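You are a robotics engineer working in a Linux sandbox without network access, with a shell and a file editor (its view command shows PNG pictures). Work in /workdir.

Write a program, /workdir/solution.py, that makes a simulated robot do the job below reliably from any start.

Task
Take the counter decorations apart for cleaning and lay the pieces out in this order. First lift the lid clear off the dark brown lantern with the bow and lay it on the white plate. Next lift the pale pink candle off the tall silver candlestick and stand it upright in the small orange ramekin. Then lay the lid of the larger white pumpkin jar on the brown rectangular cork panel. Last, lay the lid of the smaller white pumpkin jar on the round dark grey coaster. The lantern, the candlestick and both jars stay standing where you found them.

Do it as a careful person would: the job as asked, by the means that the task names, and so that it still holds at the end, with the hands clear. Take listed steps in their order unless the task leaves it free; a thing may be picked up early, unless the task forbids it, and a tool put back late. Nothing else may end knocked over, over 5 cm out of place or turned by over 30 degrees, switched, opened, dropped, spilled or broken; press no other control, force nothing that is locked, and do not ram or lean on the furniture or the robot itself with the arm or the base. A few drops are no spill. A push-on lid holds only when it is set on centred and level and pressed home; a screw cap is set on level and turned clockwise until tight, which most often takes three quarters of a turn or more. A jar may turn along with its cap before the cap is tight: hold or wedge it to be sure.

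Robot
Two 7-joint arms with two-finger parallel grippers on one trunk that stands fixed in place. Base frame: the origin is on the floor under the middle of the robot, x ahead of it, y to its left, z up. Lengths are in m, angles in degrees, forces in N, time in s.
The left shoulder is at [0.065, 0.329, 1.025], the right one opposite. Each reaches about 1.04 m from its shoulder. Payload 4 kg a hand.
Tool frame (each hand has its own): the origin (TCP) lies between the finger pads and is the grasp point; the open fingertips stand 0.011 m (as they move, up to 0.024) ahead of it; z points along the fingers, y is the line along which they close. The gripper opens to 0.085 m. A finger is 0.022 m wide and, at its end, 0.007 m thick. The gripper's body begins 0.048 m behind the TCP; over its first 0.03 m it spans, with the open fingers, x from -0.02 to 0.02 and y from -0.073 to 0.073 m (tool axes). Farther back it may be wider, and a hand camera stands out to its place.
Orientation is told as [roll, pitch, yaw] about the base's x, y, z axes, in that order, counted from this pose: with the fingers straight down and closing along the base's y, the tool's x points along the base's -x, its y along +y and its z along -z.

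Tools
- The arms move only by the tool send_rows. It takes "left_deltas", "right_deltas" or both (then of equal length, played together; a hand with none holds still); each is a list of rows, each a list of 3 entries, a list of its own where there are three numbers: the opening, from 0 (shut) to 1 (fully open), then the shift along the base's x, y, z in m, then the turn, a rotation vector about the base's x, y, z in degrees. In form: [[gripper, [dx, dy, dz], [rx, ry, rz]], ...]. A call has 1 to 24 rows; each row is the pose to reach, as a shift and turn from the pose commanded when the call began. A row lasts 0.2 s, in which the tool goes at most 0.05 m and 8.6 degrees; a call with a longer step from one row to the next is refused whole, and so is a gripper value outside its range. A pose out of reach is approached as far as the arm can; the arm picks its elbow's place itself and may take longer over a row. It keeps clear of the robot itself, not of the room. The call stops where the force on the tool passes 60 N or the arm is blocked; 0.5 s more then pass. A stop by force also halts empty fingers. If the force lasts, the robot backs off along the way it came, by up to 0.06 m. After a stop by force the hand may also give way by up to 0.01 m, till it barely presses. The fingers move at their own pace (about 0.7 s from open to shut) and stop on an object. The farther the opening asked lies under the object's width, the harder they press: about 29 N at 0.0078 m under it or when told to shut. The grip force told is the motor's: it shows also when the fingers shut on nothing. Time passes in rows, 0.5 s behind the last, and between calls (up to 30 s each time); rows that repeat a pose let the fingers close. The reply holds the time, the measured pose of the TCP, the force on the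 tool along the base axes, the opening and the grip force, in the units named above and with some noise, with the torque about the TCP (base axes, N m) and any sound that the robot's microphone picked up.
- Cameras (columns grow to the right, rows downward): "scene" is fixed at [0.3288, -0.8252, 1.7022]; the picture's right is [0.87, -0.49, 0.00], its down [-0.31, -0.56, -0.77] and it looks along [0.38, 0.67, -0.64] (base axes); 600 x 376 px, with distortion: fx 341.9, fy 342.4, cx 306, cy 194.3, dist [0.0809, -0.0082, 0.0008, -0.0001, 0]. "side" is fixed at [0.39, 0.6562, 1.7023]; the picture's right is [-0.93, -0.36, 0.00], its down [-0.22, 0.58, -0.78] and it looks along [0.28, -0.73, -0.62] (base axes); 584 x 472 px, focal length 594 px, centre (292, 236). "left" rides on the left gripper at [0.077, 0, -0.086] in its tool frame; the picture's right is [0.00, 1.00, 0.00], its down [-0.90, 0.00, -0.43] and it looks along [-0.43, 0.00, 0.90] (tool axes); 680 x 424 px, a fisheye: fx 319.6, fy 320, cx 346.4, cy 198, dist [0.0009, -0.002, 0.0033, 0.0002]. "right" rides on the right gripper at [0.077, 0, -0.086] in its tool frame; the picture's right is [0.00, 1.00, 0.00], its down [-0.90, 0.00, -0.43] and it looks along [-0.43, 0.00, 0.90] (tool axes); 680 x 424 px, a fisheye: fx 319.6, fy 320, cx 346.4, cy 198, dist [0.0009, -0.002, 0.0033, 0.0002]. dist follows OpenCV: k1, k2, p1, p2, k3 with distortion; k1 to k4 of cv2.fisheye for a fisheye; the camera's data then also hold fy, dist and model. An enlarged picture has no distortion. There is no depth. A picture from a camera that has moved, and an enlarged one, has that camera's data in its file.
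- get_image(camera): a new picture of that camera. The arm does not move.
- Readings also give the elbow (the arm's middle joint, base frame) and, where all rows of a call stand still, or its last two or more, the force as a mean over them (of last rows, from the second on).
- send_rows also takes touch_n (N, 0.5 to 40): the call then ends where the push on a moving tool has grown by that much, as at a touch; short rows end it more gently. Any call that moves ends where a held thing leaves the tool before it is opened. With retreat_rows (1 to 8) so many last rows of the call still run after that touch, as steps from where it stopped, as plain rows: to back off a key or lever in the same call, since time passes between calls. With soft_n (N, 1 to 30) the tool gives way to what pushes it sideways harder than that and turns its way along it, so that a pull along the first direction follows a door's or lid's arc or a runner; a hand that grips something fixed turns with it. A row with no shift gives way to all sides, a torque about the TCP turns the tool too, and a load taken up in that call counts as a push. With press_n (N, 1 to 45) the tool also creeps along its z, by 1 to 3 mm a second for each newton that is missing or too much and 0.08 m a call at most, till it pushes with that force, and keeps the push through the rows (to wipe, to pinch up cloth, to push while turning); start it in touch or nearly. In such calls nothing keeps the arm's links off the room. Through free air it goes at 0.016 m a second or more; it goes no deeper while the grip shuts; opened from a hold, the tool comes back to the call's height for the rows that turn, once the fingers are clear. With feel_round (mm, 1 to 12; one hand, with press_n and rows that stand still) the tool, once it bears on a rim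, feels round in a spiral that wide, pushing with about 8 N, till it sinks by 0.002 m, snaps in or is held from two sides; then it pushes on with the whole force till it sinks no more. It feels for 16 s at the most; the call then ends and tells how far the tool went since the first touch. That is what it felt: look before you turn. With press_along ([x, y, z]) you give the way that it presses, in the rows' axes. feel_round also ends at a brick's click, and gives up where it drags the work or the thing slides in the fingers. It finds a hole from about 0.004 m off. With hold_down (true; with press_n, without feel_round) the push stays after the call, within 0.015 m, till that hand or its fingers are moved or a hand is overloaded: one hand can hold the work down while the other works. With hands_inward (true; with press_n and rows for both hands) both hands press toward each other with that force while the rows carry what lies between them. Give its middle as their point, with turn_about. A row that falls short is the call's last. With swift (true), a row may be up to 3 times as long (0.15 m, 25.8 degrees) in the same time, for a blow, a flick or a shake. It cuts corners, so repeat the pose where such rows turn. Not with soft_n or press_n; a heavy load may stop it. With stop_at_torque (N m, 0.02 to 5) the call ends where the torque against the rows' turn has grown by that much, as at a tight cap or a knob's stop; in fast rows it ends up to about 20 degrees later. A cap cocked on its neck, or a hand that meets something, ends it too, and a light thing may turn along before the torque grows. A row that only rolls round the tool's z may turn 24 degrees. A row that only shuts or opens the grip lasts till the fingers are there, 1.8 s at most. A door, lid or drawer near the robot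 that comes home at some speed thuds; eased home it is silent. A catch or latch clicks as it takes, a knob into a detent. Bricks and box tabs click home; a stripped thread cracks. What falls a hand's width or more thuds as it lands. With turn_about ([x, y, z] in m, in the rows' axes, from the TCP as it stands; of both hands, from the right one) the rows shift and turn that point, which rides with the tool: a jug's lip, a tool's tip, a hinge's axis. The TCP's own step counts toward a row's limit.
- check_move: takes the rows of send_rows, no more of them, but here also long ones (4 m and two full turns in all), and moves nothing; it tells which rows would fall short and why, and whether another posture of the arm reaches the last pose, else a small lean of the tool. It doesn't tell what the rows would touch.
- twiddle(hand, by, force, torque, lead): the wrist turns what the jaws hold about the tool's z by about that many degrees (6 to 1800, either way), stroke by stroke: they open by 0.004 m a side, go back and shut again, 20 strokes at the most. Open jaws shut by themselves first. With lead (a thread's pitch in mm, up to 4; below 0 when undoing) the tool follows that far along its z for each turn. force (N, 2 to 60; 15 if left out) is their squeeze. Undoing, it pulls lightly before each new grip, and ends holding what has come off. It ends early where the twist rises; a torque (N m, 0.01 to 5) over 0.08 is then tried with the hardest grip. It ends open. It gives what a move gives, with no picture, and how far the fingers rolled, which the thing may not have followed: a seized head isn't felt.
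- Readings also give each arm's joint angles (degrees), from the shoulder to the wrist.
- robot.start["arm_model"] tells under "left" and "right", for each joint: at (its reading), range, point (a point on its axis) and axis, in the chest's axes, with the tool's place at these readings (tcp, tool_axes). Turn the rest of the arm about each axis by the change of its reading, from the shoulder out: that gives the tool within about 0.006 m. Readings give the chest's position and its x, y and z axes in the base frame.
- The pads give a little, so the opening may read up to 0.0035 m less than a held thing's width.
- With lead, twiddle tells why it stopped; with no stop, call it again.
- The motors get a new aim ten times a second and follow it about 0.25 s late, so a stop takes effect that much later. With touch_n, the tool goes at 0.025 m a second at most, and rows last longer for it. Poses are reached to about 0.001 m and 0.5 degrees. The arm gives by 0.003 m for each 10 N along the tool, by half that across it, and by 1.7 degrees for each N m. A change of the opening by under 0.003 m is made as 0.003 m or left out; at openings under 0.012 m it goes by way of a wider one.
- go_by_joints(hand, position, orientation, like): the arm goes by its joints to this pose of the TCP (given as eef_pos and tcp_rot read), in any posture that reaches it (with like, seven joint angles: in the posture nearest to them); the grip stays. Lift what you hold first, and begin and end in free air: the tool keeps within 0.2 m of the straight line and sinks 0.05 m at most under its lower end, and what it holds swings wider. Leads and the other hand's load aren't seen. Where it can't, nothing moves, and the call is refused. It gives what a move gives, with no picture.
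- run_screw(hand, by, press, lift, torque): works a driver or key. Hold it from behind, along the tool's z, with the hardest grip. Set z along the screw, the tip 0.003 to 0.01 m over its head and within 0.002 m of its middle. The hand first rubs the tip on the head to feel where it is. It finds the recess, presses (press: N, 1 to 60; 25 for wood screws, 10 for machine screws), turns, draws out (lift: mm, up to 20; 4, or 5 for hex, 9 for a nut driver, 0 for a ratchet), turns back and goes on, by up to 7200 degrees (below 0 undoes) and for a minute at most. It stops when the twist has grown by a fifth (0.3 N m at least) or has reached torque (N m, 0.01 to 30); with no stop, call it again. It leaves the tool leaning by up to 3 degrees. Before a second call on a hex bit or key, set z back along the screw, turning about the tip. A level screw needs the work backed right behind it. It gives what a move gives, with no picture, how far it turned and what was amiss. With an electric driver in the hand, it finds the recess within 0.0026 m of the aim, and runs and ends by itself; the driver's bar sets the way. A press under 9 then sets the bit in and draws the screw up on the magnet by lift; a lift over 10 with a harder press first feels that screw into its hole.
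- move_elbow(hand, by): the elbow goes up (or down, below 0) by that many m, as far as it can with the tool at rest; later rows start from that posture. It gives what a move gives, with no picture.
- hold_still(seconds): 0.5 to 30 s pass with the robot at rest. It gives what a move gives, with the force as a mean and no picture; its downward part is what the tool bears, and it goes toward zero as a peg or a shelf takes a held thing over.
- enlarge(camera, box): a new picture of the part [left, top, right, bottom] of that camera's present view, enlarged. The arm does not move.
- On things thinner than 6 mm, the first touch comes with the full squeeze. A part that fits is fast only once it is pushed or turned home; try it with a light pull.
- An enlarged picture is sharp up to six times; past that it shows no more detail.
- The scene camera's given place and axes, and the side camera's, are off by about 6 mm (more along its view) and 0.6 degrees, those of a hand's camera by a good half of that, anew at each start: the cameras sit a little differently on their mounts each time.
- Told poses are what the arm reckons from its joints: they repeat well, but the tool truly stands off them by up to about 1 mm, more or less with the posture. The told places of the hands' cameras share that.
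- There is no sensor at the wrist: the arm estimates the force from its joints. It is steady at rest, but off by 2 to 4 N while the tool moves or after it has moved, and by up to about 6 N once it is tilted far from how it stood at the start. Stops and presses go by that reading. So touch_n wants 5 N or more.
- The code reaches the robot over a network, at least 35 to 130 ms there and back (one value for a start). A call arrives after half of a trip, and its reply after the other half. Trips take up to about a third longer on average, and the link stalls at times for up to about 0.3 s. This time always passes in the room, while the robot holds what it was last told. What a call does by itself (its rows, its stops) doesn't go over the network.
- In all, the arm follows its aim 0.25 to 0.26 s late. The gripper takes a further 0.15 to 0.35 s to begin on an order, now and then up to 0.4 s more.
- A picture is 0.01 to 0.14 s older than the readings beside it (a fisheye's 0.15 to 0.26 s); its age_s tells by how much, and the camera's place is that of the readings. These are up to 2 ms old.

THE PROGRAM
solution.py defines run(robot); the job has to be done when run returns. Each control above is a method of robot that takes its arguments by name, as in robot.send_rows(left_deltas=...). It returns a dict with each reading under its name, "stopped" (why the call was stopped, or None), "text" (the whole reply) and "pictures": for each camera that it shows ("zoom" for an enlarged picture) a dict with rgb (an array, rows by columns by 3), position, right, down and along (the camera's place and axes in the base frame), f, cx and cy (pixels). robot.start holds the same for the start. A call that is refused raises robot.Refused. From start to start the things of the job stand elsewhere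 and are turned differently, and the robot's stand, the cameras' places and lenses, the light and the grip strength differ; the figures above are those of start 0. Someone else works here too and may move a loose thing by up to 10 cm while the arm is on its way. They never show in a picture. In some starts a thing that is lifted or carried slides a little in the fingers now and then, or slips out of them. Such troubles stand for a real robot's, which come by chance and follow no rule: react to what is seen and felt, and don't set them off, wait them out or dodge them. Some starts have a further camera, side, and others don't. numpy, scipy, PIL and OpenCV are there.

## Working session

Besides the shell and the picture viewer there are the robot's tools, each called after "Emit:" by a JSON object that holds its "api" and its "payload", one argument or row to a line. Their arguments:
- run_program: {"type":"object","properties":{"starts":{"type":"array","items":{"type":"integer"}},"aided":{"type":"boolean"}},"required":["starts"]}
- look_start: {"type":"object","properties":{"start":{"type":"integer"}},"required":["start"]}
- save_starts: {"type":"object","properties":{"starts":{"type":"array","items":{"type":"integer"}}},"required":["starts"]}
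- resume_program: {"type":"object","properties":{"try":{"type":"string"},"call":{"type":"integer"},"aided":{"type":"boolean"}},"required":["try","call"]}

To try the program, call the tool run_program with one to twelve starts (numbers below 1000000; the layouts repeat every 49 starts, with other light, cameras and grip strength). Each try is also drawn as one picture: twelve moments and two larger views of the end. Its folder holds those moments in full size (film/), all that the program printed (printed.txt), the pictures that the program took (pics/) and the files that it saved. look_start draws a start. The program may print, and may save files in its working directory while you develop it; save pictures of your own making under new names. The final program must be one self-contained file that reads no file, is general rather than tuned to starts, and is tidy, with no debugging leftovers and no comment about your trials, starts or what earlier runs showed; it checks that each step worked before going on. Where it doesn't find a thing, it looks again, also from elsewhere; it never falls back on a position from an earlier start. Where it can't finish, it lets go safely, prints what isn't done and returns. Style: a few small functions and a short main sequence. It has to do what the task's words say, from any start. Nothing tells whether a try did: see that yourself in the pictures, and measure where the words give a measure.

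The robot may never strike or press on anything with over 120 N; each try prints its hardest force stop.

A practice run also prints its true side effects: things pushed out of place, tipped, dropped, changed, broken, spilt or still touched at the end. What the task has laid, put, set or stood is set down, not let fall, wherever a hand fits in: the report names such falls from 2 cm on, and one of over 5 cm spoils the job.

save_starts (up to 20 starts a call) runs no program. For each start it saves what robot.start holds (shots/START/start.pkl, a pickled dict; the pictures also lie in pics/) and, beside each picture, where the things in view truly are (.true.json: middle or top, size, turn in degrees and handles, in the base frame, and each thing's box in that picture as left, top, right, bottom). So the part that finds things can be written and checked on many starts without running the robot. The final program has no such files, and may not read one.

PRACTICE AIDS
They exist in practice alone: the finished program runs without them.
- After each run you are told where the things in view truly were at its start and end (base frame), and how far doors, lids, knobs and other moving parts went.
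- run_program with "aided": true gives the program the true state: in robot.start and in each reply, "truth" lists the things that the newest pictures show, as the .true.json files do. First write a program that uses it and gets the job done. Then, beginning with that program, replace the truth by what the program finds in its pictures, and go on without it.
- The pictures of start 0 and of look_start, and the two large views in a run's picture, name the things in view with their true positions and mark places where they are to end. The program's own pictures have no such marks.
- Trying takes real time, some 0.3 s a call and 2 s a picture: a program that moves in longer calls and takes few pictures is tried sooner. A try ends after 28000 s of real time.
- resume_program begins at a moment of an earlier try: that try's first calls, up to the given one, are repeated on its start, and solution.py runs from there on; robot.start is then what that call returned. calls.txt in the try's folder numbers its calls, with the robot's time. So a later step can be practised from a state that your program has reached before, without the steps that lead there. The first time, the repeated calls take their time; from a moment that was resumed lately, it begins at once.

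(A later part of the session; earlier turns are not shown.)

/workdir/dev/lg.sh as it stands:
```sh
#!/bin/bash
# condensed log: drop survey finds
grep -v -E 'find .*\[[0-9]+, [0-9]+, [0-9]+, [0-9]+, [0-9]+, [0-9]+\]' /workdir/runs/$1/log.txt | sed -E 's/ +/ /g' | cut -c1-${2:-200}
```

```bash
cd /workdir/dev; cat r_head.py r_move.py
```

```text
"""Take the counter decorations apart and lay the pieces out for cleaning.

The hand cameras survey the counter. For each piece one hand then grips and carries it,
the other hand's camera watches the place it is to go to, and a close look confirms that
it lies there. After any trouble the hands withdraw, survey the counter afresh and go on
from what they see.

Lengths are in m, angles in degrees, both in the base frame. A thing's place is
(x, y, z, heading, lean, toward): the middle of its foot, its turn, and how it leans.
A hand's pose is (x, y, z, heading, tilt, bank): the fingers swing from straight down by
tilt toward heading, with the camera on top, and the hand banks about that heading.
"""
from collections import namedtuple

import cv2
import numpy as np
from scipy.optimize import least_squares
from scipy.spatial.distance import cdist
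from scipy.spatial.transform import Rotation

UP = np.array([0.0, 0.0, 1.0])
RANDOM = np.random.default_rng(0)

# A shape is a rectangle with the half sides core, swollen by a profile of (radius, height).
# colour: log brightness, red less green and green less blue, against the white counter.
# least: the fit from which it counts as seen. seat: the height at which a piece rests on it.
# rims: the profile's corners that show as edges. ribs: how many grooves run up its side.
Shape = namedtuple("Shape", "core profile colour least seat rims ribs", defaults=(None, 0, None, (), 0))
ROUND, WHITE, DARK_BROWN = (0, 0), (0.03, 0.01, 0.01), (-1.2, 0.25, 0.05)
COUNTER, COUNTER_DEPTH, COUNTER_THICKNESS = 0.915, 0.61, 0.04
CABINET_UNDERSIDE, CABINET_DEPTH = 1.366, 0.335
THINGS = {
    "cork panel": Shape((0.119, 0.059), [(0, 0), (0, 0.013)], (-0.57, 0.29, 0.34), 0.45, 0.015),
    "plate": Shape(ROUND, [(0.06, 0), (0.1, 0.02)], WHITE, 0.45, 0.012, (1,)),
    "coaster": Shape(ROUND, [(0.046, 0), (0.048, 0.005)], (-1.1, 0.04, -0.02), 0.5, 0.007, (0, 1)),
    "large jar": Shape(ROUND, [(0.065, 0), (0.099, 0.04), (0.112, 0.09), (0.106, 0.125), (0.094, 0.159),
                               (0.067, 0.185)], WHITE, 0.42, 0.185, (), 14),
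    "small jar": Shape(ROUND, [(0.059, 0), (0.085, 0.035), (0.095, 0.078), (0.094, 0.112), (0.078, 0.141),
                               (0.06, 0.165)], WHITE, 0.42, 0.165, (), 14),
    "basket": Shape((0.082, 0.123), [(0, 0), (0, 0.184)], (-1.0, 0.44, 0.2), 0.28),
    "lantern": Shape((0.058, 0.058), [(0, 0), (0, 0.217)], (-1.1, 0.32, 0.13), 0.22, 0.217),
    "green vase": Shape(ROUND, [(0.048, 0), (0.059, 0.03), (0.059, 0.18), (0.048, 0.21), (0.046, 0.225)],
                        (-0.63, -0.12, 0.09), 0.25, None, (0, 4)),
    "yellow vase": Shape(ROUND, [(0.038, 0), (0.055, 0.06), (0.055, 0.15), (0.034, 0.2), (0.035, 0.223)],
                         (-0.5, 0.12, 0.72), 0.25, None, (0, 4)),
    "storage jar": Shape(ROUND, [(0.045, 0), (0.048, 0.14), (0.043, 0.168)], (-0.95, 0.28, 0.15), 0.28, None, (0, 2)),
    "candlestick": Shape(ROUND, [(0.062, 0), (0.061, 0.004), (0.015, 0.035)], (-0.55, 0.04, 0.13), 0.42, 0.3, (0,)),
    "ramekin": Shape(ROUND, [(0.038, 0), (0.042, 0.046)], (-0.85, 0.52, 0.28), 0.19, 0.004, (0, 1)),
    "lantern lid": Shape((0.059, 0.059), [(0, 0), (0, 0.014)], DARK_BROWN, 0.29),
    "candle": Shape(ROUND, [(0.019, 0), (0.013, 0.05), (0.0075, 0.1)], (-0.27, 0.06, 0.04), 0.43, None, (2,)),
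    "large lid": Shape(ROUND, [(0.02, -0.001), (0.066, 0), (0.063, 0.014), (0.013, 0.039)],
                       WHITE, 0.28, None, (1, 2), 14),
    "small lid": Shape(ROUND, [(0.02, -0.001), (0.056, 0), (0.054, 0.013), (0.014, 0.04)],
                       WHITE, 0.28, None, (1, 2), 14),
}
# What stands out from a thing, and how far along the thing's heading.
STEM = Shape(ROUND, [(0.012, 0.03), (0.012, 0.06)])
ROOF = Shape(ROUND, [(0.05, 0.014), (0.02, 0.044)], DARK_BROWN, 0.16, None, (0, 1))
FITTINGS = {
    "lantern": (Shape((0.008, 0.075), [(0, 0.1), (0, 0.285)]), -0.068),
    "lantern lid": (ROOF, 0),
    "candlestick": (Shape(ROUND, [(0.021, 0), (0.021, 0.3)]), 0),
    "basket": (Shape((0.03, 0.07), [(0, 0.18), (0, 0.235)]), 0),
    "large lid": (STEM, 0),
    "small lid": (STEM, 0),
}


class Trouble(Exception):
    """Something did not go as it should."""


def attempt(action, *arguments):
    """An action's result, or None if it ran into trouble."""
    try:
        return action(*arguments)
    except Trouble as trouble:
        print(f"Trouble: {trouble}.")


# ---------------------------------------------------------------- geometry

def ahead(heading):
    angle = np.radians(heading)
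    return np.stack([np.cos(angle), np.sin(angle), 0 * angle], -1)


def rotations(order, angles):
    return Rotation.from_euler(order, angles.reshape(-1, 3), degrees=True).as_matrix().reshape(*angles.shape, 3)


def place_axes(place):
    """Rows: forward, left and up of one place or of many."""
    return rotations("zyz", place[..., 3:] - place[..., 5:] * (1, 0, 0)).swapaxes(-1, -2)


def tool_axes(pose):
    """Columns: the tool's x, y and z at one pose or at many."""
    return rotations("ZXY", pose[..., [3, 5, 4]] * (1, 1, -1)) * (1, -1, -1)


def shifted(pose, shift):
    return np.concatenate([pose[..., :3] + shift, pose[..., 3:]], -1)


def backed(pose, distance):
    return shifted(pose, -distance * tool_axes(pose)[..., 2])


def bringing(spot, point, heading, tilt, bank=0):
    """The poses at these angles that bring a spot, given in the tool's axes, to a point."""
    pose = np.stack(np.broadcast_arrays(*point.T, heading, tilt, bank), -1)
    return shifted(pose, -tool_axes(pose) @ spot)


def apart(one, other):
    return np.linalg.norm(one[:2] - other[:2])


def grid(middle, reach, spacing):
    """Places on the counter round a point."""
    x, y = np.meshgrid(*(np.linspace(-r, r, 2 * int(r / spacing) + 3) for r in np.broadcast_to(reach, 2)))
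    return np.c_[x.ravel(), y.ravel(), np.zeros((x.size, 4))] + (*middle[:2], COUNTER, 0, 0, 0)


def polyline(corners, steps=4):
    """Evenly spaced points along straight legs; corners is (..., corner, coordinate)."""
    count = corners.shape[-2]
    at = np.linspace(0, count - 1, (count - 1) * steps + 1)
    return np.maximum(1 - np.abs(at[:, None] - np.arange(count)), 0) @ corners


def arc(start, goal, bends, count):
    """Poses along cubic curves from start to goal whose two inner control points are bent aside."""
    t = np.linspace(0, 1, count + 1)[:, None]
    return start + t * (goal - start) + np.hstack([3 * t * (1 - t) ** 2, 3 * t * t * (1 - t)]) @ bends


def extent(shape):
    """A shape's greatest radius and its height."""
    return np.max(shape.profile, 0) + (np.hypot(*shape.core), 0)


def outside(*excesses):
    """Signed distance from a block, given how far points lie beyond each of its faces."""
    excesses = np.stack(np.broadcast_arrays(*excesses))
    return np.linalg.norm(np.maximum(excesses, 0), axis=0) + np.minimum(excesses.max(0), 0)


def core_distance(points, shape, place):
    return outside(*(np.abs((points - place[:3]) @ place_axes(place)[:2].T) - shape.core).T)


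def solid_distance(points, shape, place):
    """Distance of points from a thing, taken as a stack of slabs."""
    (r, z), height = np.array(shape.profile).T, (points - place[:3]) @ place_axes(place)[2:].T
    return outside(core_distance(points, shape, place)[:, None] - np.maximum(r[1:], r[:-1]),
                   np.maximum(z[:-1] - height, height - z[1:])).min(1)


def narrow(cost, samples, spread, low=-np.inf, high=np.inf, count=160, rounds=5):
    """The cheapest point of a random search that closes in on the best of the samples."""
    for k in range(rounds):
        best = samples[np.argsort(cost(samples))[:count // 16]]
        near = RANDOM.normal(best[RANDOM.integers(len(best), size=count)], np.multiply(spread, 0.6 ** k))
        samples = np.vstack([best, np.clip(near, low, high)])
    return best[0]


def minimise(cost, low, high, count=160, rounds=5):
    """The same within a box, whose middle is among the first samples."""
    low, high = np.array(low, float), np.array(high, float)
    samples = np.vstack([(low + high) / 2, RANDOM.uniform(low, high, (2 * count, len(low)))])
    return narrow(cost, samples, 0.14 * (high - low), low, high, count, rounds)


# ---------------------------------------------------------------- moving
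# Moves are tried out on a model of the arm and of the counter before they are sent.

FINGERS_DOWN = np.diag([-1.0, 1.0, -1.0])
FULL_OPENING = 0.085
ELBOW_UP = [45, -35, 15, 105, 35, 55, -35]
LINK_RADII = [0.05, 0.05, 0.06, 0.065, 0.06, 0.05, 0.05, 0.05, 0.05]  # from mid upper arm to the wrist
HAND_BALLS = [(0, 0, z, 0.039) for z in np.arange(-0.09, -0.25, -0.03)] + [
    (0, 0, -0.275, 0.048), (0, 0, -0.309, 0.052), (-0.04, 0, -0.103, 0.022),
    (0.075, 0, -0.095, 0.021), (0.052, -0.027, -0.148, 0.023), (0.052, 0.027, -0.148, 0.023)]


def room_distance(points, counter, places):
    """Distance of points from the robot's mast, the furniture and the things on the counter."""
    x, y, z = points.T
    from_wall = COUNTER_DEPTH / 2 - (points - counter[:3]) @ ahead(counter[3])
    from_mast = np.hypot(x + 0.05, y)
    known = [place[1] for place in places.values()]
    unexplored = np.minimum(max(known) - y, y - min(known)) + 0.1
    gap = np.min([outside(from_mast - 0.035, z - 1.6), outside(from_mast - 0.12, np.abs(z - 1.55) - 0.05),
                  outside(from_wall - COUNTER_DEPTH, z - COUNTER), from_wall - 0.02,
                  outside(from_wall - COUNTER_DEPTH, unexplored, z - COUNTER - 0.12),
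                  outside(from_wall - CABINET_DEPTH, CABINET_UNDERSIDE - z)], 0)
    solids = [(THINGS[name], place) for name, place in places.items()]
    solids += [(shape, shifted(places[name], offset * ahead(places[name][3])))
               for name, (shape, offset) in FITTINGS.items() if name in places]
    for shape, place in solids:
        radius, top = extent(shape) + (0.12, place[2] + 0.12)
        near = (z < top) & ((x - place[0]) ** 2 + (y - place[1]) ** 2 < radius ** 2)
        gap[near] = np.minimum(gap[near], solid_distance(points[near], shape, place))
    return gap


class Arm:
    """One arm: its readings, its camera, a model of its links, and its moves."""

    def __init__(self, cell, side):
        self.cell, self.side = cell, side
        self.opening, self.mount, self.hold = FULL_OPENING, np.zeros((2, 3)), None
        start = cell.robot.start
        model, chest = start["arm_model"][side], np.array(start["chest axes"])
        self.zero, self.limits = np.radians(model["at"]), np.radians(model["range"])
        self.points = np.array(model["point"] + [model["tcp"]]) @ chest + start["chest position"]
        self.axes = np.array(model["axis"]) @ chest
        self.tool = (np.array(model["tool_axes"]) @ chest).T

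    def read(self, what):
        return np.array(self.cell.readings[f"{self.side}_{what}"])

    @property
    def frame(self):
        return Rotation.from_euler("xyz", self.read("tcp_rot"), degrees=True).as_matrix() @ FINGERS_DOWN

    @property
    def pose(self):
        heading, bank, pitch = Rotation.from_matrix(self.frame * (1, -1, -1)).as_euler("ZXY", degrees=True)
        return np.r_[self.read("eef_pos"), heading, -pitch, bank]

    def short_of(self, pose):
        return np.linalg.norm(self.read("eef_pos") - pose[:3])

    def look(self):
        """A picture, once the hand has been still for longer than the picture's age."""
        self.cell.call("hold_still", seconds=0.5)
        picture = self.cell.call("get_image", camera=self.side)["pictures"][self.side]
        return View(picture, self.read("eef_pos"), self.frame, self.mount)

    def chain(self, joints):
        """Joint points (with the TCP last), joint axes and tool axes for many postures."""
        turn, points, axes = np.eye(3)[None], [np.tile(self.points[0], (len(joints), 1))], []
        for j, axis in enumerate(self.axes):
            turn = turn @ Rotation.from_rotvec(np.outer(joints[:, j] - self.zero[j], axis)).as_matrix()
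            axes.append(turn @ axis)
            points.append(points[-1] + turn @ (self.points[j + 1] - self.points[j]))
        return np.stack(points, 1), np.stack(axes, 1), turn @ self.tool

    def track(self, joints, poses, steps):
        """Follow poses by the least motion of the joints, as the controller does."""
        wanted = tool_axes(poses)
        for k in range(steps + 1):
            points, axes, tool = self.chain(joints)
            turn = Rotation.from_matrix(wanted @ tool.transpose(0, 2, 1)).as_rotvec()
            error = np.hstack([poses[:, :3] - points[:, 7], 0.3 * turn])
            if k == steps:
                return joints, points, np.linalg.norm(error, axis=1)
            lever = np.concatenate([np.cross(axes, points[:, 7:] - points[:, :7]), 0.3 * axes], 2)
            damped = lever.transpose(0, 2, 1) @ lever + 2e-4 * np.eye(6)
            step = (lever @ np.linalg.solve(damped, error[..., None]))[..., 0]
            joints = np.clip(joints + step / np.maximum(1, np.abs(step).max(1, keepdims=True) / 0.4), *self.limits.T)

    def balls(self, poses, points):
        """Centres and radii of balls that cover the links, the hand and its load."""
        half = self.opening / 2
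        fingers = [(0, side * y, z, r) for side in (-1, 1) for y, z, r in (
            (half + 0.005, 0.012, 0.012), (half + 0.006, -0.008, 0.012), (half + 0.012, -0.032, 0.021),
            (half / 2 + 0.031, -0.058, 0.02), (0.046, -0.08, 0.02))]
        hand = np.vstack(HAND_BALLS + fingers + (list(self.hold.balls) if self.hold else []))
        links = polyline(points[:, [1, 3, 5]], 6)[:, 3:-1]
        centres = poses[:, None, :3] + hand[:, :3] @ tool_axes(poses).transpose(0, 2, 1)
        return np.hstack([links, centres]), np.r_[LINK_RADII, hand[:, 3]]

    def risk(self, paths, skip=()):
        """For each path a cost for nearness and strain, and its least clearance (below 0 if out of reach)."""
        joints, cost, least = np.tile(np.radians(self.read("joint angles")), (len(paths), 1)), 0, 1
        for poses in arc(self.pose, paths[:, :1], np.zeros((2, 6)), 6).transpose(1, 0, 2)[1:]:
            joints = self.track(joints, poses, 2)[0]
        for poses in paths.transpose(1, 0, 2):
            joints, points, miss = self.track(joints, poses, 3)
            centres, radii = self.balls(poses, points)
            gaps = self.cell.distance(centres, self, skip) - radii
            slack = np.minimum(joints - self.limits[:, 0], self.limits[:, 1] - joints)
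            cost = cost + np.exp(-np.maximum(gaps, -0.03) / 0.008).sum(1) + np.exp(-slack / 0.08).sum(1) + miss * 1000
            least = np.minimum(least, np.where(miss < 0.004, gaps.min(1), -miss))
        return cost, least

    def exposure(self, paths):
        """For each path a cost for carrying a piece far, high, or near the counter's edge."""
        feet = paths[..., :3] + tool_axes(paths) @ self.hold.foot
        inward = COUNTER_DEPTH / 2 + (feet - self.cell.counter[:3]) @ ahead(self.cell.counter[3])
        danger = 25 * (feet[..., 2] - COUNTER) + 30 * np.exp(-inward / 0.05)
        return (danger[:, 1:] * np.linalg.norm(np.diff(feet, axis=1), axis=2)).sum(1)

    def choose(self, legs, ranges, price, skip=()):
        """The parameters within ranges for which legs gives the safest and cheapest move."""
        def cost(params):
            return self.risk(polyline(legs(params)), skip)[0] + price(params)
        for _ in range(2):
            best = minimise(cost, *zip(*ranges))[None]
            if self.risk(polyline(legs(best)), skip)[1][0] > 0:
                return best
        raise Trouble(f"there is no room for the {self.side} hand")

    def travel(self, goal):
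        """Go to a pose along a curve that keeps clear of everything known."""
        start = self.pose
        count = int(np.max(np.abs(goal - start) / (0.02, 0.02, 0.02, 5, 5, 5))) + 6
        most = np.tile([0.25, 0.25, 0.25, 40, 8 if self.hold else 30, 2], 2)
        allowed = min(0, self.risk(start[None, None])[1][0] - 0.002)

        def cost(bends):
            paths = arc(start, goal, bends.reshape(-1, 2, 6), count)
            return self.risk(paths)[0] + 0.3 * ((bends / most) ** 2).sum(1) + (self.exposure(paths) if self.hold else 0)
        for effort in (64, 128, 256):
            bends = np.zeros(12) if cost(np.zeros((1, 12)))[0] < 0.3 else minimise(cost, -most, most, effort, rounds=7)
            path = arc(start, goal, bends.reshape(2, 6), count)
            if self.risk(path[None])[1][0] > allowed:
                return self.follow(path, 0.03)
            most = 1.3 * most
        raise Trouble(f"there is no clear way for the {self.side} arm")

    def lift_elbow(self):
        """Raise the elbow if it is low by the counter's edge, where going down would bring it against it."""
        x, _, z = self.read("elbow")
        if z < COUNTER + 0.19 and x > self.cell.counter[0] - COUNTER_DEPTH / 2 - 0.1:
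            self.cell.call("move_elbow", hand=self.side, by=float(COUNTER + 0.23 - z))

    def follow(self, path, stride, **options):
        """Send a path as rows of that length; tell whether it ended at an asked-for touch."""
        steps = np.diff(path, axis=0)
        work = np.maximum(np.linalg.norm(steps[:, :3], axis=1) / stride, np.abs(steps[:, 3:]).sum(1) / 8)
        work = np.r_[0, np.cumsum(work + 1e-6)]
        at = np.linspace(0, work[-1], int(work[-1]) + 2)[1:]
        path = np.stack([np.interp(at, work, column) for column in path.T], 1)
        for poses in np.array_split(path, (len(path) + 23) // 24):
            turns = Rotation.from_matrix(tool_axes(poses) @ self.frame.T).as_rotvec(degrees=True)
            stopped = self.send(poses[:, :3] - self.read("eef_pos"), turns, **options)
            if stopped and "touch_n" in options and "blocked" not in stopped:
                return True
            if not stopped and self.short_of(poses[-1]) > 0.004:
                self.cell.call("hold_still", seconds=1)  # a stretched arm lags behind its rows
            if stopped or self.short_of(poses[-1]) > 0.012:
                raise Trouble(f"the {self.side} arm fell short: {stopped or 'out of reach'}")
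        return False

    def send(self, shifts, turns, **options):
        rows = [[self.opening / FULL_OPENING, list(map(float, s)), list(map(float, t))] for s, t in zip(shifts, turns)]
        return self.cell.call("send_rows", **{self.side + "_deltas": rows}, **options)["stopped"]

    def go(self, goal, stride=0.02, **options):
        return self.follow(np.array([self.pose, goal]), stride, **options)

    def set_opening(self, opening):
        self.opening = opening
        self.send([(0, 0, 0)], [(0, 0, 0)])

    def take_posture(self, pose):
        """Go by the joints to a pose in free air, with the elbow up and outward."""
        angles = Rotation.from_matrix(tool_axes(pose) @ FINGERS_DOWN).as_euler("xyz", degrees=True).tolist()
        self.cell.call("go_by_joints", hand=self.side, position=pose[:3].tolist(), orientation=angles, like=ELBOW_UP)
```

```bash
cd /workdir/dev; cat r_job.py
```

```text
# ---------------------------------------------------------------- knowing where things are

MIRROR = {"left": np.ones(6), "right": np.array([1, -1, 1, -1, 1, -1])}
REST = np.array([0.3, 0.33, 1.3, 0, 60, 0])
SURVEY = np.array([[0.33, 0.32, 1.45, -10, 54, 0], [0.3, 0.52, 1.3, -12, 62, 0], [0.32, 0.08, 1.28, -6, 64, 0]])
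WHOLE_COUNTER, MOVED_BY = (0.35, 0.85), 0.11
# The share of its least fit that a thing needs just where it is expected, and if it may lie anyhow.
EXPECTED, DOUBTED = 0.6, 1.2
LANDMARKS = ("cork panel", "plate", "coaster")
PIECES = ("lantern lid", "candle", "large lid", "small lid")
# The ways a thing can lie, as changes to its upright place.
UPRIGHT = [np.zeros(6)]
PROPPED_ON_STEM = [(0, 0, 0.052, 0, 132, toward) for toward in range(0, 360, 30)]
ON_ITS_BACK = {"lantern lid": [(0, 0, 0.045, 0, 180, 0)], "large lid": PROPPED_ON_STEM, "small lid": PROPPED_ON_STEM}


class Cell:
    """The robot with its newest readings, and where things were last seen."""

    def __init__(self, robot):
        self.robot, self.readings = robot, dict(robot.start)
        self.counter, self.places, self.lost_over = None, {}, {}
        self.arms = {side: Arm(self, side) for side in MIRROR}

    def call(self, control, **arguments):
        try:
            reply = getattr(self.robot, control)(**arguments)
        except self.robot.Refused as refusal:
            raise Trouble(f"{control} was refused: {refusal}") from None
        self.readings.update(reply)
        return reply

    def other(self, arm):
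        return self.arms["left" if arm.side == "right" else "right"]

    def nearer_arm(self, spot):
        return self.arms["left" if spot[1] > 0 else "right"]

    def distance(self, points, arm, skip=()):
        """Distance of points from all that an arm could hit, its fellow included."""
        flat, other = points.reshape(-1, 3), self.other(arm)
        joints = other.chain(np.radians(other.read("joint angles"))[None])[0]
        fellow = cdist(flat, polyline(joints[0, [1, 3, 5, 7]], 5)).min(1) - 0.09
        places = {name: place for name, place in self.places.items() if name not in skip}
        return np.minimum(room_distance(flat, self.counter, places), fellow).reshape(points.shape[:-1])

    def room_for(self, name, places):
        """Those places where a thing could stand; a piece is raised on to the seat that is there."""
        depth = COUNTER_DEPTH / 2 + (places - self.counter)[:, :3] @ ahead(self.counter[3])
        free = (depth > 0) & (depth < COUNTER_DEPTH - 0.09)
        for other, place in self.places.items():
            shape = THINGS[other]
            over = core_distance(places[:, :3], shape, place) <= max(shape.profile)[0]
            if name in PIECES and shape.seat:
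                places[over, 2] = COUNTER + shape.seat
            elif other != name and (name in PIECES or other not in PIECES):
                free &= ~over
        return places[free]

    def guess(self, name, views, around, reach, lies=UPRIGHT):
        """The likeliest place of a thing round a point, and its fit as a share of the least needed."""
        spacing = max(0.016 * min(np.linalg.norm(view.eye - around[:3]) for view in views), 0.004)
        places = self.room_for(name, grid(around, reach, spacing))
        found = [locate(views, THINGS[name], places + lie, spacing) for lie in lies if len(places)]
        place, quality = max(found, key=lambda result: result[1], default=(around, 0))
        return place, quality / THINGS[name].least

    def find(self, name, views, around, reach, needed=1, lies=UPRIGHT):
        """Look for a thing round a point; note its place and say so if the views show it."""
        place, share = self.guess(name, views, around, reach, lies)
        if share > needed:
            self.places[name] = place
        return share > needed

    def confirm(self, name, view):
        """Say whether a close view shows a thing where it is thought to be, and refine its place."""
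        shape, before, spread = THINGS[name], self.places[name], np.array([0.012, 0.012, 0, 12, 0, 0])
        self.places[name] = minimise(lambda at: ((at - before)[:, :2] ** 2).sum(1) / 0.03 ** 2 - view.fit(shape, at),
                                     before - spread, before + spread, count=320)
        return view.fit(shape, self.places[name][None])[0] > EXPECTED * shape.least


def calibrate(cell, cameras):
    """Learn how the cameras sit on their mounts, and where the counter is."""
    views = sum(cameras, [])
    for arm, own in zip(cell.arms.values(), cameras):
        arm.mount[0] = camera_shift(own)
        for view in own:
            view.remount(*arm.mount)
    cell.counter = counter_middle(views)
    seen = [name for name in LANDMARKS if cell.find(name, views, cell.counter, WHOLE_COUNTER)]
    turns = camera_turns(cameras, [(THINGS[name], cell.places[name]) for name in seen])
    for arm, own, turn in zip(cell.arms.values(), cameras, turns):
        arm.mount[1] = turn
        for view in own:
            view.remount(*arm.mount)
    cell.counter = counter_middle(views)


def survey(cell):
    """Look over the whole counter from six sides and find what stands on it; return the views."""
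    cameras = []
    for arm in cell.arms.values():
        arm.set_opening(FULL_OPENING)
        cameras.append([])
        for pose in SURVEY * MIRROR[arm.side]:
            arm.go(pose, 0.045)
            cameras[-1].append(arm.look())
        arm.go(REST * MIRROR[arm.side], 0.045)
    if cell.counter is None:
        calibrate(cell, cameras)
    views = sum(cameras, [])
    for name in THINGS:
        if name not in PIECES and not (name in cell.places and cell.find(name, views, cell.places[name], MOVED_BY)):
            cell.find(name, views, cell.counter, WHOLE_COUNTER)
    return views


def look_at(arm, point, headings, elevation):
    """A picture of a point from nearby, along a clear line of sight of about that elevation."""
    def sight(params):
        rise = np.radians(params[:, 1:2])
        return UP * np.sin(rise) - ahead(params[:, 0]) * np.cos(rise)

    def legs(params):
        eye = point + params[:, 2:] * sight(params)
        return bringing(CAMERA_IN_HAND, eye, params[:, 0], 104 - params[:, 1])[:, None]

    def price(params):
        gaps = arm.cell.distance(point + np.arange(0.07, 0.45, 0.025)[:, None] * sight(params)[:, None], arm)
        return np.exp(-np.maximum(gaps, 0) / 0.02).sum(1) + 3 * params[:, 2] + ((params[:, 1] - elevation) / 30) ** 2
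    arm.travel(legs(arm.choose(legs, [headings, (25, 75), (0.28, 0.5)], price))[0, 0])
    return arm.look()


def rest(arm):
    """Bring a hand back in front of the trunk, clear of the counter."""
    pose = REST * MIRROR[arm.side]
    if arm.cell.counter is not None:
        arm.travel(pose)
    arm.take_posture(pose)


def inspect(cell, name, arm, spot):
    """Look for a thing round a spot from two sides; a lid may also lean, or lie on its back."""
    views = [look_at(arm, spot[:3] + 0.03 * UP, headings, 55) for headings in ((-70, -15), (15, 70))]
    if name not in ON_ITS_BACK:
        return cell.find(name, views, spot, 0.22)
    place = settle(views, THINGS[name], cell.guess(name, views, spot, 0.22)[0])
    top = ROOF if name == "lantern lid" else THINGS[name]
    if all(fit(views, shape, place[None])[0] > DOUBTED * shape.least for shape in (THINGS[name], top)):
        cell.places[name] = place
        return True
    off_wall = np.r_[cell.counter[0] - 0.1, spot[1:]]
    spot = cell.guess(name, views, off_wall, 0.2, ON_ITS_BACK[name])[0]
    views = [look_at(arm, spot[:3], (-45, 45), elevation) for elevation in (75, 40)]
    return cell.find(name, views, spot, 0.04, DOUBTED, ON_ITS_BACK[name])


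def seek(cell, name, overview, *hints):
    """Look for a thing from close by: at likely spots first, then all along the counter."""
    row = cell.counter[:3] + np.outer((0, -0.25, 0.25, -0.5), ahead(cell.counter[3] + 90))
    for spot in *hints, cell.guess(name, overview, cell.counter, WHOLE_COUNTER)[0], *row:
        arm = cell.nearer_arm(spot)
        found = attempt(inspect, cell, name, arm, spot)
        rest(arm)
        if found:
            return
    raise Trouble(f"the {name} is not to be seen")


# ---------------------------------------------------------------- the job

# tilts: of the hand in the grip. corner: where the pads' lowest corner grips, beyond the piece's
# axis and above its foot. width, give: of a sound grip, and by how much that may vary.
# lean, play: how far the piece may be set down aslant and off centre, to make room for the hand.
Step = namedtuple("Step", "piece home target side tilts corner width give lean play")
STEPS = [
    Step("lantern lid", "lantern", "plate", "left", (24, 34), (-0.002, 0.034), 0.043, 0.0015, 1, 0.002),
    Step("candle", "candlestick", "ramekin", "right", (76, 90), (0.0225, 0.051), 0.025, 0.0015, 10, 0.008),
    Step("large lid", "large jar", "cork panel", "right", (78, 84), (0.011, 0.036), 0.022, 0.004, 12, 0.01),
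    Step("small lid", "small jar", "coaster", "right", (78, 84), (0.011, 0.036), 0.022, 0.004, 12, 0.002),
]
# A piece in the hand: where it stood, the poses by which it was taken, the first width of the
# grip, and in the tool's axes its foot and the balls that cover its rim.
Hold = namedtuple("Hold", "piece place entry grip lifted width foot balls")
PAD_CORNER = (-0.011, 0, 0.023)
CORNER_PER_DEGREE = (-0.0003, 0.0001)  # how that corner's spot moves back and up as a grip gets steeper
ATTEMPTS = 10


def take_stock(cell, steps):
    """Find all that the steps need; the first step's piece may have been dropped."""
    views = survey(cell)
    cell.places.pop(steps[0].piece, None)
    for step in steps:
        for name in step.home, step.target:
            if name not in cell.places:
                seek(cell, name, views)
        seat = shifted(cell.places[step.home], THINGS[step.home].seat * UP)
        if not cell.find(step.piece, views, seat, 0.025, EXPECTED) and step.piece not in cell.places:
            seek(cell, step.piece, views, cell.lost_over.pop(step.piece, cell.places[step.target]), seat)


def take_hold(arm, piece, way):
    """Shut the fingers; from now on the piece is a part of the hand."""
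    arm.set_opening(0)
    shape, place, out = THINGS[piece], arm.cell.places.pop(piece), ahead(np.arange(0, 360, 22.5))
    rim = max(shape.profile)[0] * out + np.clip(1.5 * shape.core[0] * out, -shape.core[0], shape.core[0])
    foot = place[:3] - arm.read("eef_pos")
    centres = (np.vstack([(0, 0, 0), rim]) + 0.012 * UP) @ place_axes(place) + foot
    balls = np.c_[centres @ arm.frame, np.full(len(centres), 0.004)]
    arm.hold = Hold(piece, place, *way, float(arm.read("width")), foot @ arm.frame, balls)


def check_grip(arm, width, tolerance):
    if abs(arm.read("width") - width) > tolerance:
        raise Trouble(f"the {arm.hold.piece} does not sit well in the fingers")


def lower(arm, down):
    """Go down until the piece rests on something; return by how much that came before the pose."""
    for _ in range(2):  # an early touch may be a mere drift of the force reading, so it is tried twice
        if not arm.go(shifted(down, -0.012 * UP), 0.0015, touch_n=5):
            raise Trouble(f"the {arm.hold.piece} found nothing to rest on")
        if arm.short_of(down) < 0.01:
            break
    return arm.pose[2] - down[2]


def release(arm, clear):
    """Open the fingers, note where the piece now stands, and go to a pose clear of it."""
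    hold, arm.hold = arm.hold, None
    heading = hold.place[3] + arm.pose[3] - hold.grip[3]
    arm.cell.places[hold.piece] = np.r_[arm.pose[:3] + arm.frame @ hold.foot, heading, 0, 0]
    arm.set_opening(min(hold.width + 0.018, FULL_OPENING))
    arm.go(clear, 0.015)


def pick(cell, step, arm):
    """Grip a piece and lift it clear; a lid that is down on the counter may be gripped more steeply."""
    usual, flattest = step.tilts
    steepest = min(usual, 30) if step.piece in ON_ITS_BACK and cell.places[step.piece][2] < COUNTER + 0.1 else usual

    def legs(params):
        place = cell.places[step.piece]
        beyond, above = np.hsplit(step.corner + np.maximum(usual - params[:, 1:], 0) * CORNER_PER_DEGREE, 2)
        corner = place[:3] + beyond * ahead(params[:, 0]) + above * place_axes(place)[2]
        grip = bringing(PAD_CORNER, corner, *params.T)
        entry = shifted(grip, 0.07 * UP) if flattest < 45 else shifted(backed(grip, 0.09), 0.02 * UP)
        off_bow = 0.02 * ahead(cell.counter[3]) * (step.home == "lantern")
        return np.stack([entry, grip, shifted(grip, 0.05 * UP + off_bow)], 1)
    arm.set_opening(min(step.width + 0.035, 0.06))
    params = arm.choose(legs, [(-70, 70), (steepest, flattest)], lambda params: (params[:, 0] / 60) ** 2, [step.piece])
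    arm.travel(legs(params)[0, 0])
    arm.lift_elbow()
    if not cell.confirm(step.piece, arm.look()):
        raise Trouble(f"the {step.piece} is not where it was")
    entry, grip, lifted = way = legs(params)[0]
    arm.follow(np.array([arm.pose, entry, grip]), 0.012)
    take_hold(arm, step.piece, way)
    check_grip(arm, step.width, 1.3 * step.give)
    arm.go(lifted, 0.005)
    check_grip(arm, arm.hold.width, step.give)


def watch(cell, name, watcher):
    """Find a target at or near its place with the idle hand's camera; say whether it has stayed there."""
    for headings in (-100, 100), (-45, 0), (0, 45):
        view = look_at(watcher, cell.places[name][:3] + 0.03 * UP, headings, 30)
        place, share = cell.guess(name, [view], cell.places[name], MOVED_BY)
        stayed = apart(place, cell.places[name]) < 0.012
        if share > (EXPECTED if stayed else 1):
            cell.places[name] = place
            return stayed
    raise Trouble(f"the {name} is not where it should be")


def put(cell, step, arm):
    """Carry the piece to its target and set it down; break off and say so if the target has moved."""
    target, hold, watcher = THINGS[step.target], arm.hold, cell.other(arm)

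    def legs(params):
        heading, lean, dx, dy = params.T
        spot = cell.places[step.target][:3] + np.c_[dx, dy, np.full_like(dx, target.seat)]
        down = bringing(hold.foot, spot, heading, hold.grip[4] + lean)
        return np.stack([shifted(down, max(0.036, extent(target)[1] + 0.02) * UP), down], 1)
    most = np.array([90, step.lean, step.play, step.play])
    params = arm.choose(legs, np.c_[-most, most], lambda params: ((params / most) ** 2).sum(1), [step.target])
    arm.travel(legs(params)[0, 0])
    arm.lift_elbow()
    if not watch(cell, step.target, watcher):
        rest(watcher)
        return False
    hover, down = legs(params)[0]
    arm.go(hover)
    check_grip(arm, hold.width, 0.008)
    if lower(arm, down) > 0.03:
        raise Trouble(f"the {step.piece} met something above the {step.target}")
    check_grip(arm, hold.width, 0.008)
    release(arm, shifted(hover, 0.015 * UP))
    return True


def pinch_rim(cell, step, arm):
    """Grip and lift a lid that lies on its back; it swings into line with the pads.

    A square lid is taken by any corner. A round one rests on its stem and is taken on its
    raised side, or up to swing degrees round from there. The spot lies at radius and level.
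    """
    place, shape = cell.places[step.piece], THINGS[step.piece]
    if any(shape.core):
        radius, level, lean, swing, sides = 0.074, 0.002, 180, 5, 2 * place[5] - place[3] + np.arange(45, 360, 90)
    else:
        radius, level, lean, swing, sides = extent(shape)[0], 0.012, place[4], 75, place[5:]

    def legs(params):
        hand, toward, (tilt, steeper, aside) = np.sign(params[:, 0]), sides[params[:, 1].astype(int)], params[:, 2:].T
        heading = (toward - 90 * hand + 180) % 360 - 180
        middle = place[:3] + level * place_axes(place)[2]
        rim = bringing((0, 0, radius - 0.01), middle, heading, tilt, hand * (90 - lean))
        grip = bringing((0, 0, 0.015), rim[:, :3], heading + aside, tilt, hand * (90 - lean + steeper))
        return np.stack([backed(grip, 0.04), grip, shifted(grip, 0.04 * UP)], 1)
    arm.set_opening(0.04)
    ranges = [(-1, 1.01), (0, len(sides) - 0.01), (-swing, swing), (-5, min(lean - 100, 35)), (-15, 15)]
    params = arm.choose(legs, ranges, lambda params: ((params[:, 3:] / 10) ** 2).sum(1), [step.piece, step.target])
    entry, grip, lifted = way = legs(params)[0]
    arm.travel(entry)
    arm.go(grip, 0.008)
    toward = grip[3] + 90 * np.sign(params[0, 0])
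    in_line = np.r_[backed(grip, -radius - 0.005)[:3], toward + 45, lean - params[0, 3], toward]
    cell.places[step.piece] = shifted(in_line, -0.01 * place_axes(in_line)[2])
    take_hold(arm, step.piece, way)
    check_grip(arm, 0.021, 0.005)
    arm.go(lifted, 0.005)
    check_grip(arm, 0.018, 0.01)


def lay_over(cell, step, arm):
    """Turn a pinched lid the right way up, stand its far rim on the target and let it slide off the finger."""
    side = -np.sign(arm.hold.grip[5])

    def legs(params):
        turn, lean, dx, dy = params.T
        height = THINGS[step.target].seat + extent(THINGS[step.piece])[0] * np.sin(np.radians(lean))
        spot = cell.places[step.target][:3] + np.c_[dx, dy, height]
        down = bringing(arm.hold.foot, spot, turn - 90 * side, 0, side * (90 - lean))
        return np.stack([shifted(down, 0.04 * UP), down, backed(down, 0.055)], 1)
    ranges = [(-60, 60), (20, 32), (-0.01, 0.03), (-0.03, 0.03)]
    hover, down, clear = legs(arm.choose(legs, ranges, lambda params: params[:, 1] / 3, [step.target]))[0]
    arm.travel(hover)
    lower(arm, down)
    release(arm, clear - (0, 0, 0, 0, 0, 25 * side))


def withdraw(cell):
    """Put back what a hand still holds, and bring both hands to rest."""
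    for arm in sorted(cell.arms.values(), key=lambda arm: (bool(arm.hold), arm.pose[0])):
        hold = arm.hold
        if hold:
            cell.call("hold_still", seconds=1)
            if arm.read("width") > 0.008:
                if apart(arm.pose, hold.grip) > 0.005:
                    arm.travel(hold.lifted)
                lower(arm, hold.grip)
                release(arm, hold.entry)
            else:
                cell.places[hold.piece], arm.hold = hold.place, None
                cell.lost_over[hold.piece] = np.r_[arm.pose[:2], COUNTER]
        rest(arm)


def carry_out(cell, step):
    """Move one piece, and once the hands are clear of it, see that it lies on its target."""
    arm = cell.arms[step.side]
    pick(cell, step, arm)
    if not any(put(cell, step, arm) for _ in range(3)):
        raise Trouble(f"the {step.target} does not stay in its place")
    withdraw(cell)
    target = cell.places[step.target]
    cell.places[step.piece][2] = target[2] + THINGS[step.target].seat
    view = look_at(cell.nearer_arm(target), target[:3] + 0.03 * UP, (-70, 70), 50)
    if not cell.confirm(step.piece, view) or apart(cell.places[step.piece], target) > 0.025:
        raise Trouble(f"the {step.piece} is not seen on the {step.target}")


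def work(cell, steps):
    """Look afresh; then turn an overturned lid back over, or else do the steps that are left."""
    withdraw(cell)
    take_stock(cell, steps)
    if cell.places[steps[0].piece][4] > 90:
        pinch_rim(cell, steps[0], cell.arms[steps[0].side])
        lay_over(cell, steps[0], cell.arms[steps[0].side])
        return
    while steps:
        carry_out(cell, steps[0])
        steps.pop(0)
        withdraw(cell)


def run(robot):
    cell, steps = Cell(robot), list(STEPS)
    for _ in range(ATTEMPTS):
        if steps:
            attempt(work, cell, steps)
    attempt(withdraw, cell)
    for step in steps:
        print(f"Not done: the {step.piece} has not been laid out on the {step.target}.")
```

```bash
cd /workdir/dev; ls /workdir/runs | tail -30; ./lg.sh 058_start68 180 | head -90
```

```text
052_start112
052_start113
053_start106
054_start106
055_start114
055_start115
055_start116
055_start117
055_start118
055_start119
055_start120
055_start121
055_start122
055_start123
055_start124
055_start125
056_start125
057_start125
058_start22
058_start27
058_start30
058_start35
058_start53
058_start62
058_start68
058_start69
058_start76
058_start77
058_start78
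058_start84
 25 40 choose left ['lantern lid'] [-0.912 24. ] gap 0.027
 25 40 travel left [ 0.618 0.152 1.261 -0.912 24. 0. ] gap 0.047
 28 40 confirm lantern lid 7 ok q 0.59 err [-0.2 -0.2 0. ]
 31 40 HOLD lantern lid [-0.0142 -0.0006 0.0361] tilt 0.0 w 0.0425 0.0425 tcp [ 0.6394 0.1503 1.2388 -0.8193 23.8001 0.183 ]
 31 41 choose left ['plate'] [0. 0. 0. 0.] gap 0.020
 31 42 travel left [ 0.556 -0.083 1.029 0. 24. 0. ] minx 0.56 maxz 1.24 gap 0.016
 31 42 carry 25/26 22/26 19/25 15/24 12/22 9/20 6/16 3/12 1/8
 32 42 choose right () [66.437 25. 0.293] gap 0.034
 32 44 travel right [ 0.479 -0.262 0.977 66.437 79. 0. ] gap 0.034
 35 44 watch plate [8] share 0.94 err [-0.1 0.3 0. ]
 38 44 stopped stopped in row 11 (left hand): the force on the tool changed by as much as was a
 38 44 touch True dz 2.2 w 0.0425
 40 46 travel right [ 0.3 -0.33 1.3 0. 60. 0. ] gap 0.033
 42 46 travel left [ 0.3 0.33 1.3 0. 60. 0. ] gap 0.038
 44 47 choose right () [70. 55.197 0.28 ] gap 0.113
 44 47 travel right [ 0.508 -0.22 1.06 70. 48.803 0. ] gap 0.113
 47 47 confirm lantern lid 9 ok q 0.71 err [ 1. 2.3 -2. ]
 47 47 travel left [ 0.3 0.33 1.3 0. 60. 0. ] gap 0.171
 49 48 travel right [ 0.3 -0.33 1.3 0. 60. 0. ] gap 0.113
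 52 48 choose right ['candle'] [31.867 76. ] gap 0.045
 52 49 travel right [ 0.548 0.276 1.324 31.867 76. 0. ] gap 0.056
 55 49 confirm candle 10 ok q 0.49 err [0.2 0.2 0. ]
 58 49 HOLD candle [-0.0176 0.0008 0.0015] tilt 0.0 w 0.0252 0.0252 tcp [ 0.6219 0.3221 1.3325 31.8971 76.2 0.0239]
 58 49 choose right ['ramekin'] [59.194 0.135 0.001 0. ] gap 0.012
 58 51 travel right [ 0.814 0.139 1.052 59.194 76.135 0. ] minx 0.62 maxz 1.33 gap 0.032
 58 51 carry 27/35 19/32 13/29 8/26 5/23 5/21 5/18 6/15 5/12 3/10 0/7
 59 51 choose left () [-60.495 28.642 0.5 ] gap 0.019
 59 52 travel left [ 0.627 0.463 1.088 -60.495 75.358 0. ] gap 0.019
 62 52 watch ramekin [11] share 3.28 err [ 0.6 -0.2 0. ]
 66 52 stopped stopped in row 14 (right hand): the force on the tool changed by as much as was 
 66 52 touch True dz -0.2 w 0.0252
 68 52 travel left [ 0.3 0.33 1.3 0. 60. 0. ] gap 0.019
 70 55 travel right [ 0.3 -0.33 1.3 0. 60. 0. ] gap 0.034
 73 55 choose left () [47.939 46.965 0.28 ] gap 0.033
 73 57 travel left [ 0.704 0.016 1.038 47.939 57.035 0. ] gap 0.033
 76 57 confirm candle 12 ok q 0.43 err [0.7 2.3 0. ]
 76 57 travel right [ 0.3 -0.33 1.3 0. 60. 0. ] gap 0.166
 78 59 travel left [ 0.3 0.33 1.3 0. 60. 0. ] gap 0.033
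 81 60 choose right ['large lid'] [-3.76 78. ] gap 0.019
 81 60 travel right [ 0.786 -0.174 1.19 -3.76 78. 0. ] gap 0.045
 84 60 confirm large lid 13 ok q 0.27 err [-1.7 1. 0. ]
 86 60 MOVED send_rows large lid [ 0.88 -0.18 1.1 -90. 0. 1.131] -> [ 0.88 -0.177 1.1 -89. 3. 1.134] L [ 0.2999 0.3297 1.2998 0.127 59.9002 -0.1003] R [ 0.8689 -0.1774 1.1554 -3.79
 87 61 HOLD large lid [-0.0182 0.0008 0.0156] tilt 8.0 w 0.022 0.0229 tcp [ 0.8698 -0.1792 1.1981 -3.7278 77.6176 -0.6654]
 87 61 choose right ['cork panel'] [-24.812 -1.484 0. -0.002] gap 0.020
 87 62 travel right [ 0.613 -0.256 1.022 -24.812 76.516 0. ] minx 0.61 maxz 1.21 gap 0.036
 87 62 carry 27/23 22/23 18/24 15/23 13/22 11/20 9/18 6/15 4/10 0/5
 88 62 HOLD large lid [-0.7624 0.1311 -0.2751] tilt 135.0 w 0.0 0.0229 tcp [ 0.7108 -0.1746 1.1914 -14.629 77.9183 -0.6704]
 88 62 MOVED send_rows lantern lid [ 0.559 -0.083 0.929 1. 0. 0.952] -> [ 0.554 -0.075 0.926 -3. 3. 0.952] L [ 0.2999 0.3297 1.2998 0.127 59.9002 -0.1003] R [ 0.7108 -0.1746 1.1914
 88 62 SOUND ['stopped in row 6 (right hand): the held thing left the tool; the commanded pose is now the measured one']
 88 62 stopped stopped in row 6 (right hand): the held thing left the tool; the commanded pose 
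 88 62 PRINT Trouble: the right arm fell short: stopped in row 6 (right hand): the held thing left the tool; the commanded pose is now the measured one.
 88 62 travel left [ 0.3 0.33 1.3 0. 60. 0. ] gap 0.172
 89 62 HOLD large lid [-1.192 0.3259 -0.0137] tilt 138.0 w 0.0 0.0229 tcp [ 0.7107 -0.1745 1.1916 -14.7221 77.721 -0.7239]
 89 62 SOUND ['heard: thud']
 90 62 HOLD large lid [-1.1944 0.3187 -0.0216] tilt 138.0 w 0.0 0.0229 tcp [ 0.7108 -0.1745 1.1914 -14.7221 77.721 -0.7239]
 91 63 travel right [ 0.3 -0.33 1.3 0. 60. 0. ] gap 0.093
115 82 choose right () [-15. 56.369 0.28 ] gap 0.072
115 82 travel right [ 0.572 -0.137 1.063 -15. 47.631 0. ] gap 0.072
118 83 choose right () [36.576 55.374 0.28 ] gap 0.108
118 84 travel right [ 0.594 -0.261 1.061 36.576 48.626 0. ] gap 0.067
121 113 choose right () [25.849 75. 0.28 ] gap 0.157
121 113 travel right [ 0.596 -0.133 1.137 25.849 29. 0. ] gap 0.101
124 114 choose right () [45. 41.731 0.28 ] gap 0.078
124 114 travel right [ 0.565 -0.209 1.057 45. 62.269 0. ] gap 0.078
127 120 lie [ 0.6594 -0.1143 0.9621 -12.5763 122.8649 179.5598]
127 120 find large lid [22, 23] reach 0.04 NO q 0.21 err [ 301.4 310.7 1007.1]
127 122 travel right [ 0.3 -0.33 1.3 0. 60. 0. ] gap 0.070
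129 122 choose right () [-15. 45.088 0.28 ] gap 0.060
129 122 travel right [ 0.722 -0.137 1.218 -15. 58.912 0. ] gap 0.060
132 123 choose right () [15. 45.117 0.28 ] gap 0.060
132 123 travel right [ 0.722 -0.222 1.218 15. 58.883 0. ] gap 0.060
135 159 choose right () [-0.516 52.228 0.28 ] gap 0.048
135 159 travel right [ 0.713 -0.32 1.243 -0.516 51.772 0. ] gap 0.048
138 160 choose right () [-18.241 38.219 0.28 ] gap 0.099
138 160 travel right [ 0.701 -0.268 1.204 -18.241 65.781 0. ] gap 0.048
141 165 lie [ 0.8977 -0.321 1.1258 -10.3292 133.2177 180.5331]
141 165 find large lid [26, 27] reach 0.04 NO q 0.24 err [ 539.7 104. 1170.8]
141 166 travel right [ 0.3 -0.33 1.3 0. 60. 0. ] gap 0.099
143 166 choose right () [-34.88 55.682 0.28 ] gap 0.127
143 166 travel right [ 0.523 -0.299 1.062 -34.88 48.318 0. ] gap 0.127
146 167 choose right () [24.19 55.655 0.28 ] gap 0.057
146 168 travel right [ 0.51 -0.441 1.061 24.19 48.345 0. ] gap 0.055
149 191 choose right () [-8.207 75. 0.28 ] gap 0.095
149 191 travel right [ 0.563 -0.411 1.113 -8.207 29. 0. ] gap 0.057
152 192 choose right () [-45. 41.005 0.28 ] gap 0.086
152 192 travel right [ 0.54 -0.306 1.031 -45. 62.995 0. ] gap 0.086
155 198 lie [ 0.6792 -0.3988 0.9553 -5.637 141.0052 137.846 ]
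155 198 find large lid [30, 31] reach 0.04 NO q 0.18 err [ 321.2 26.2 1000.3]
155 199 travel right [ 0.3 -0.33 1.3 0. 60. 0. ] gap 0.086
157 199 choose right () [-15. 67.367 0.398] gap 0.035
```

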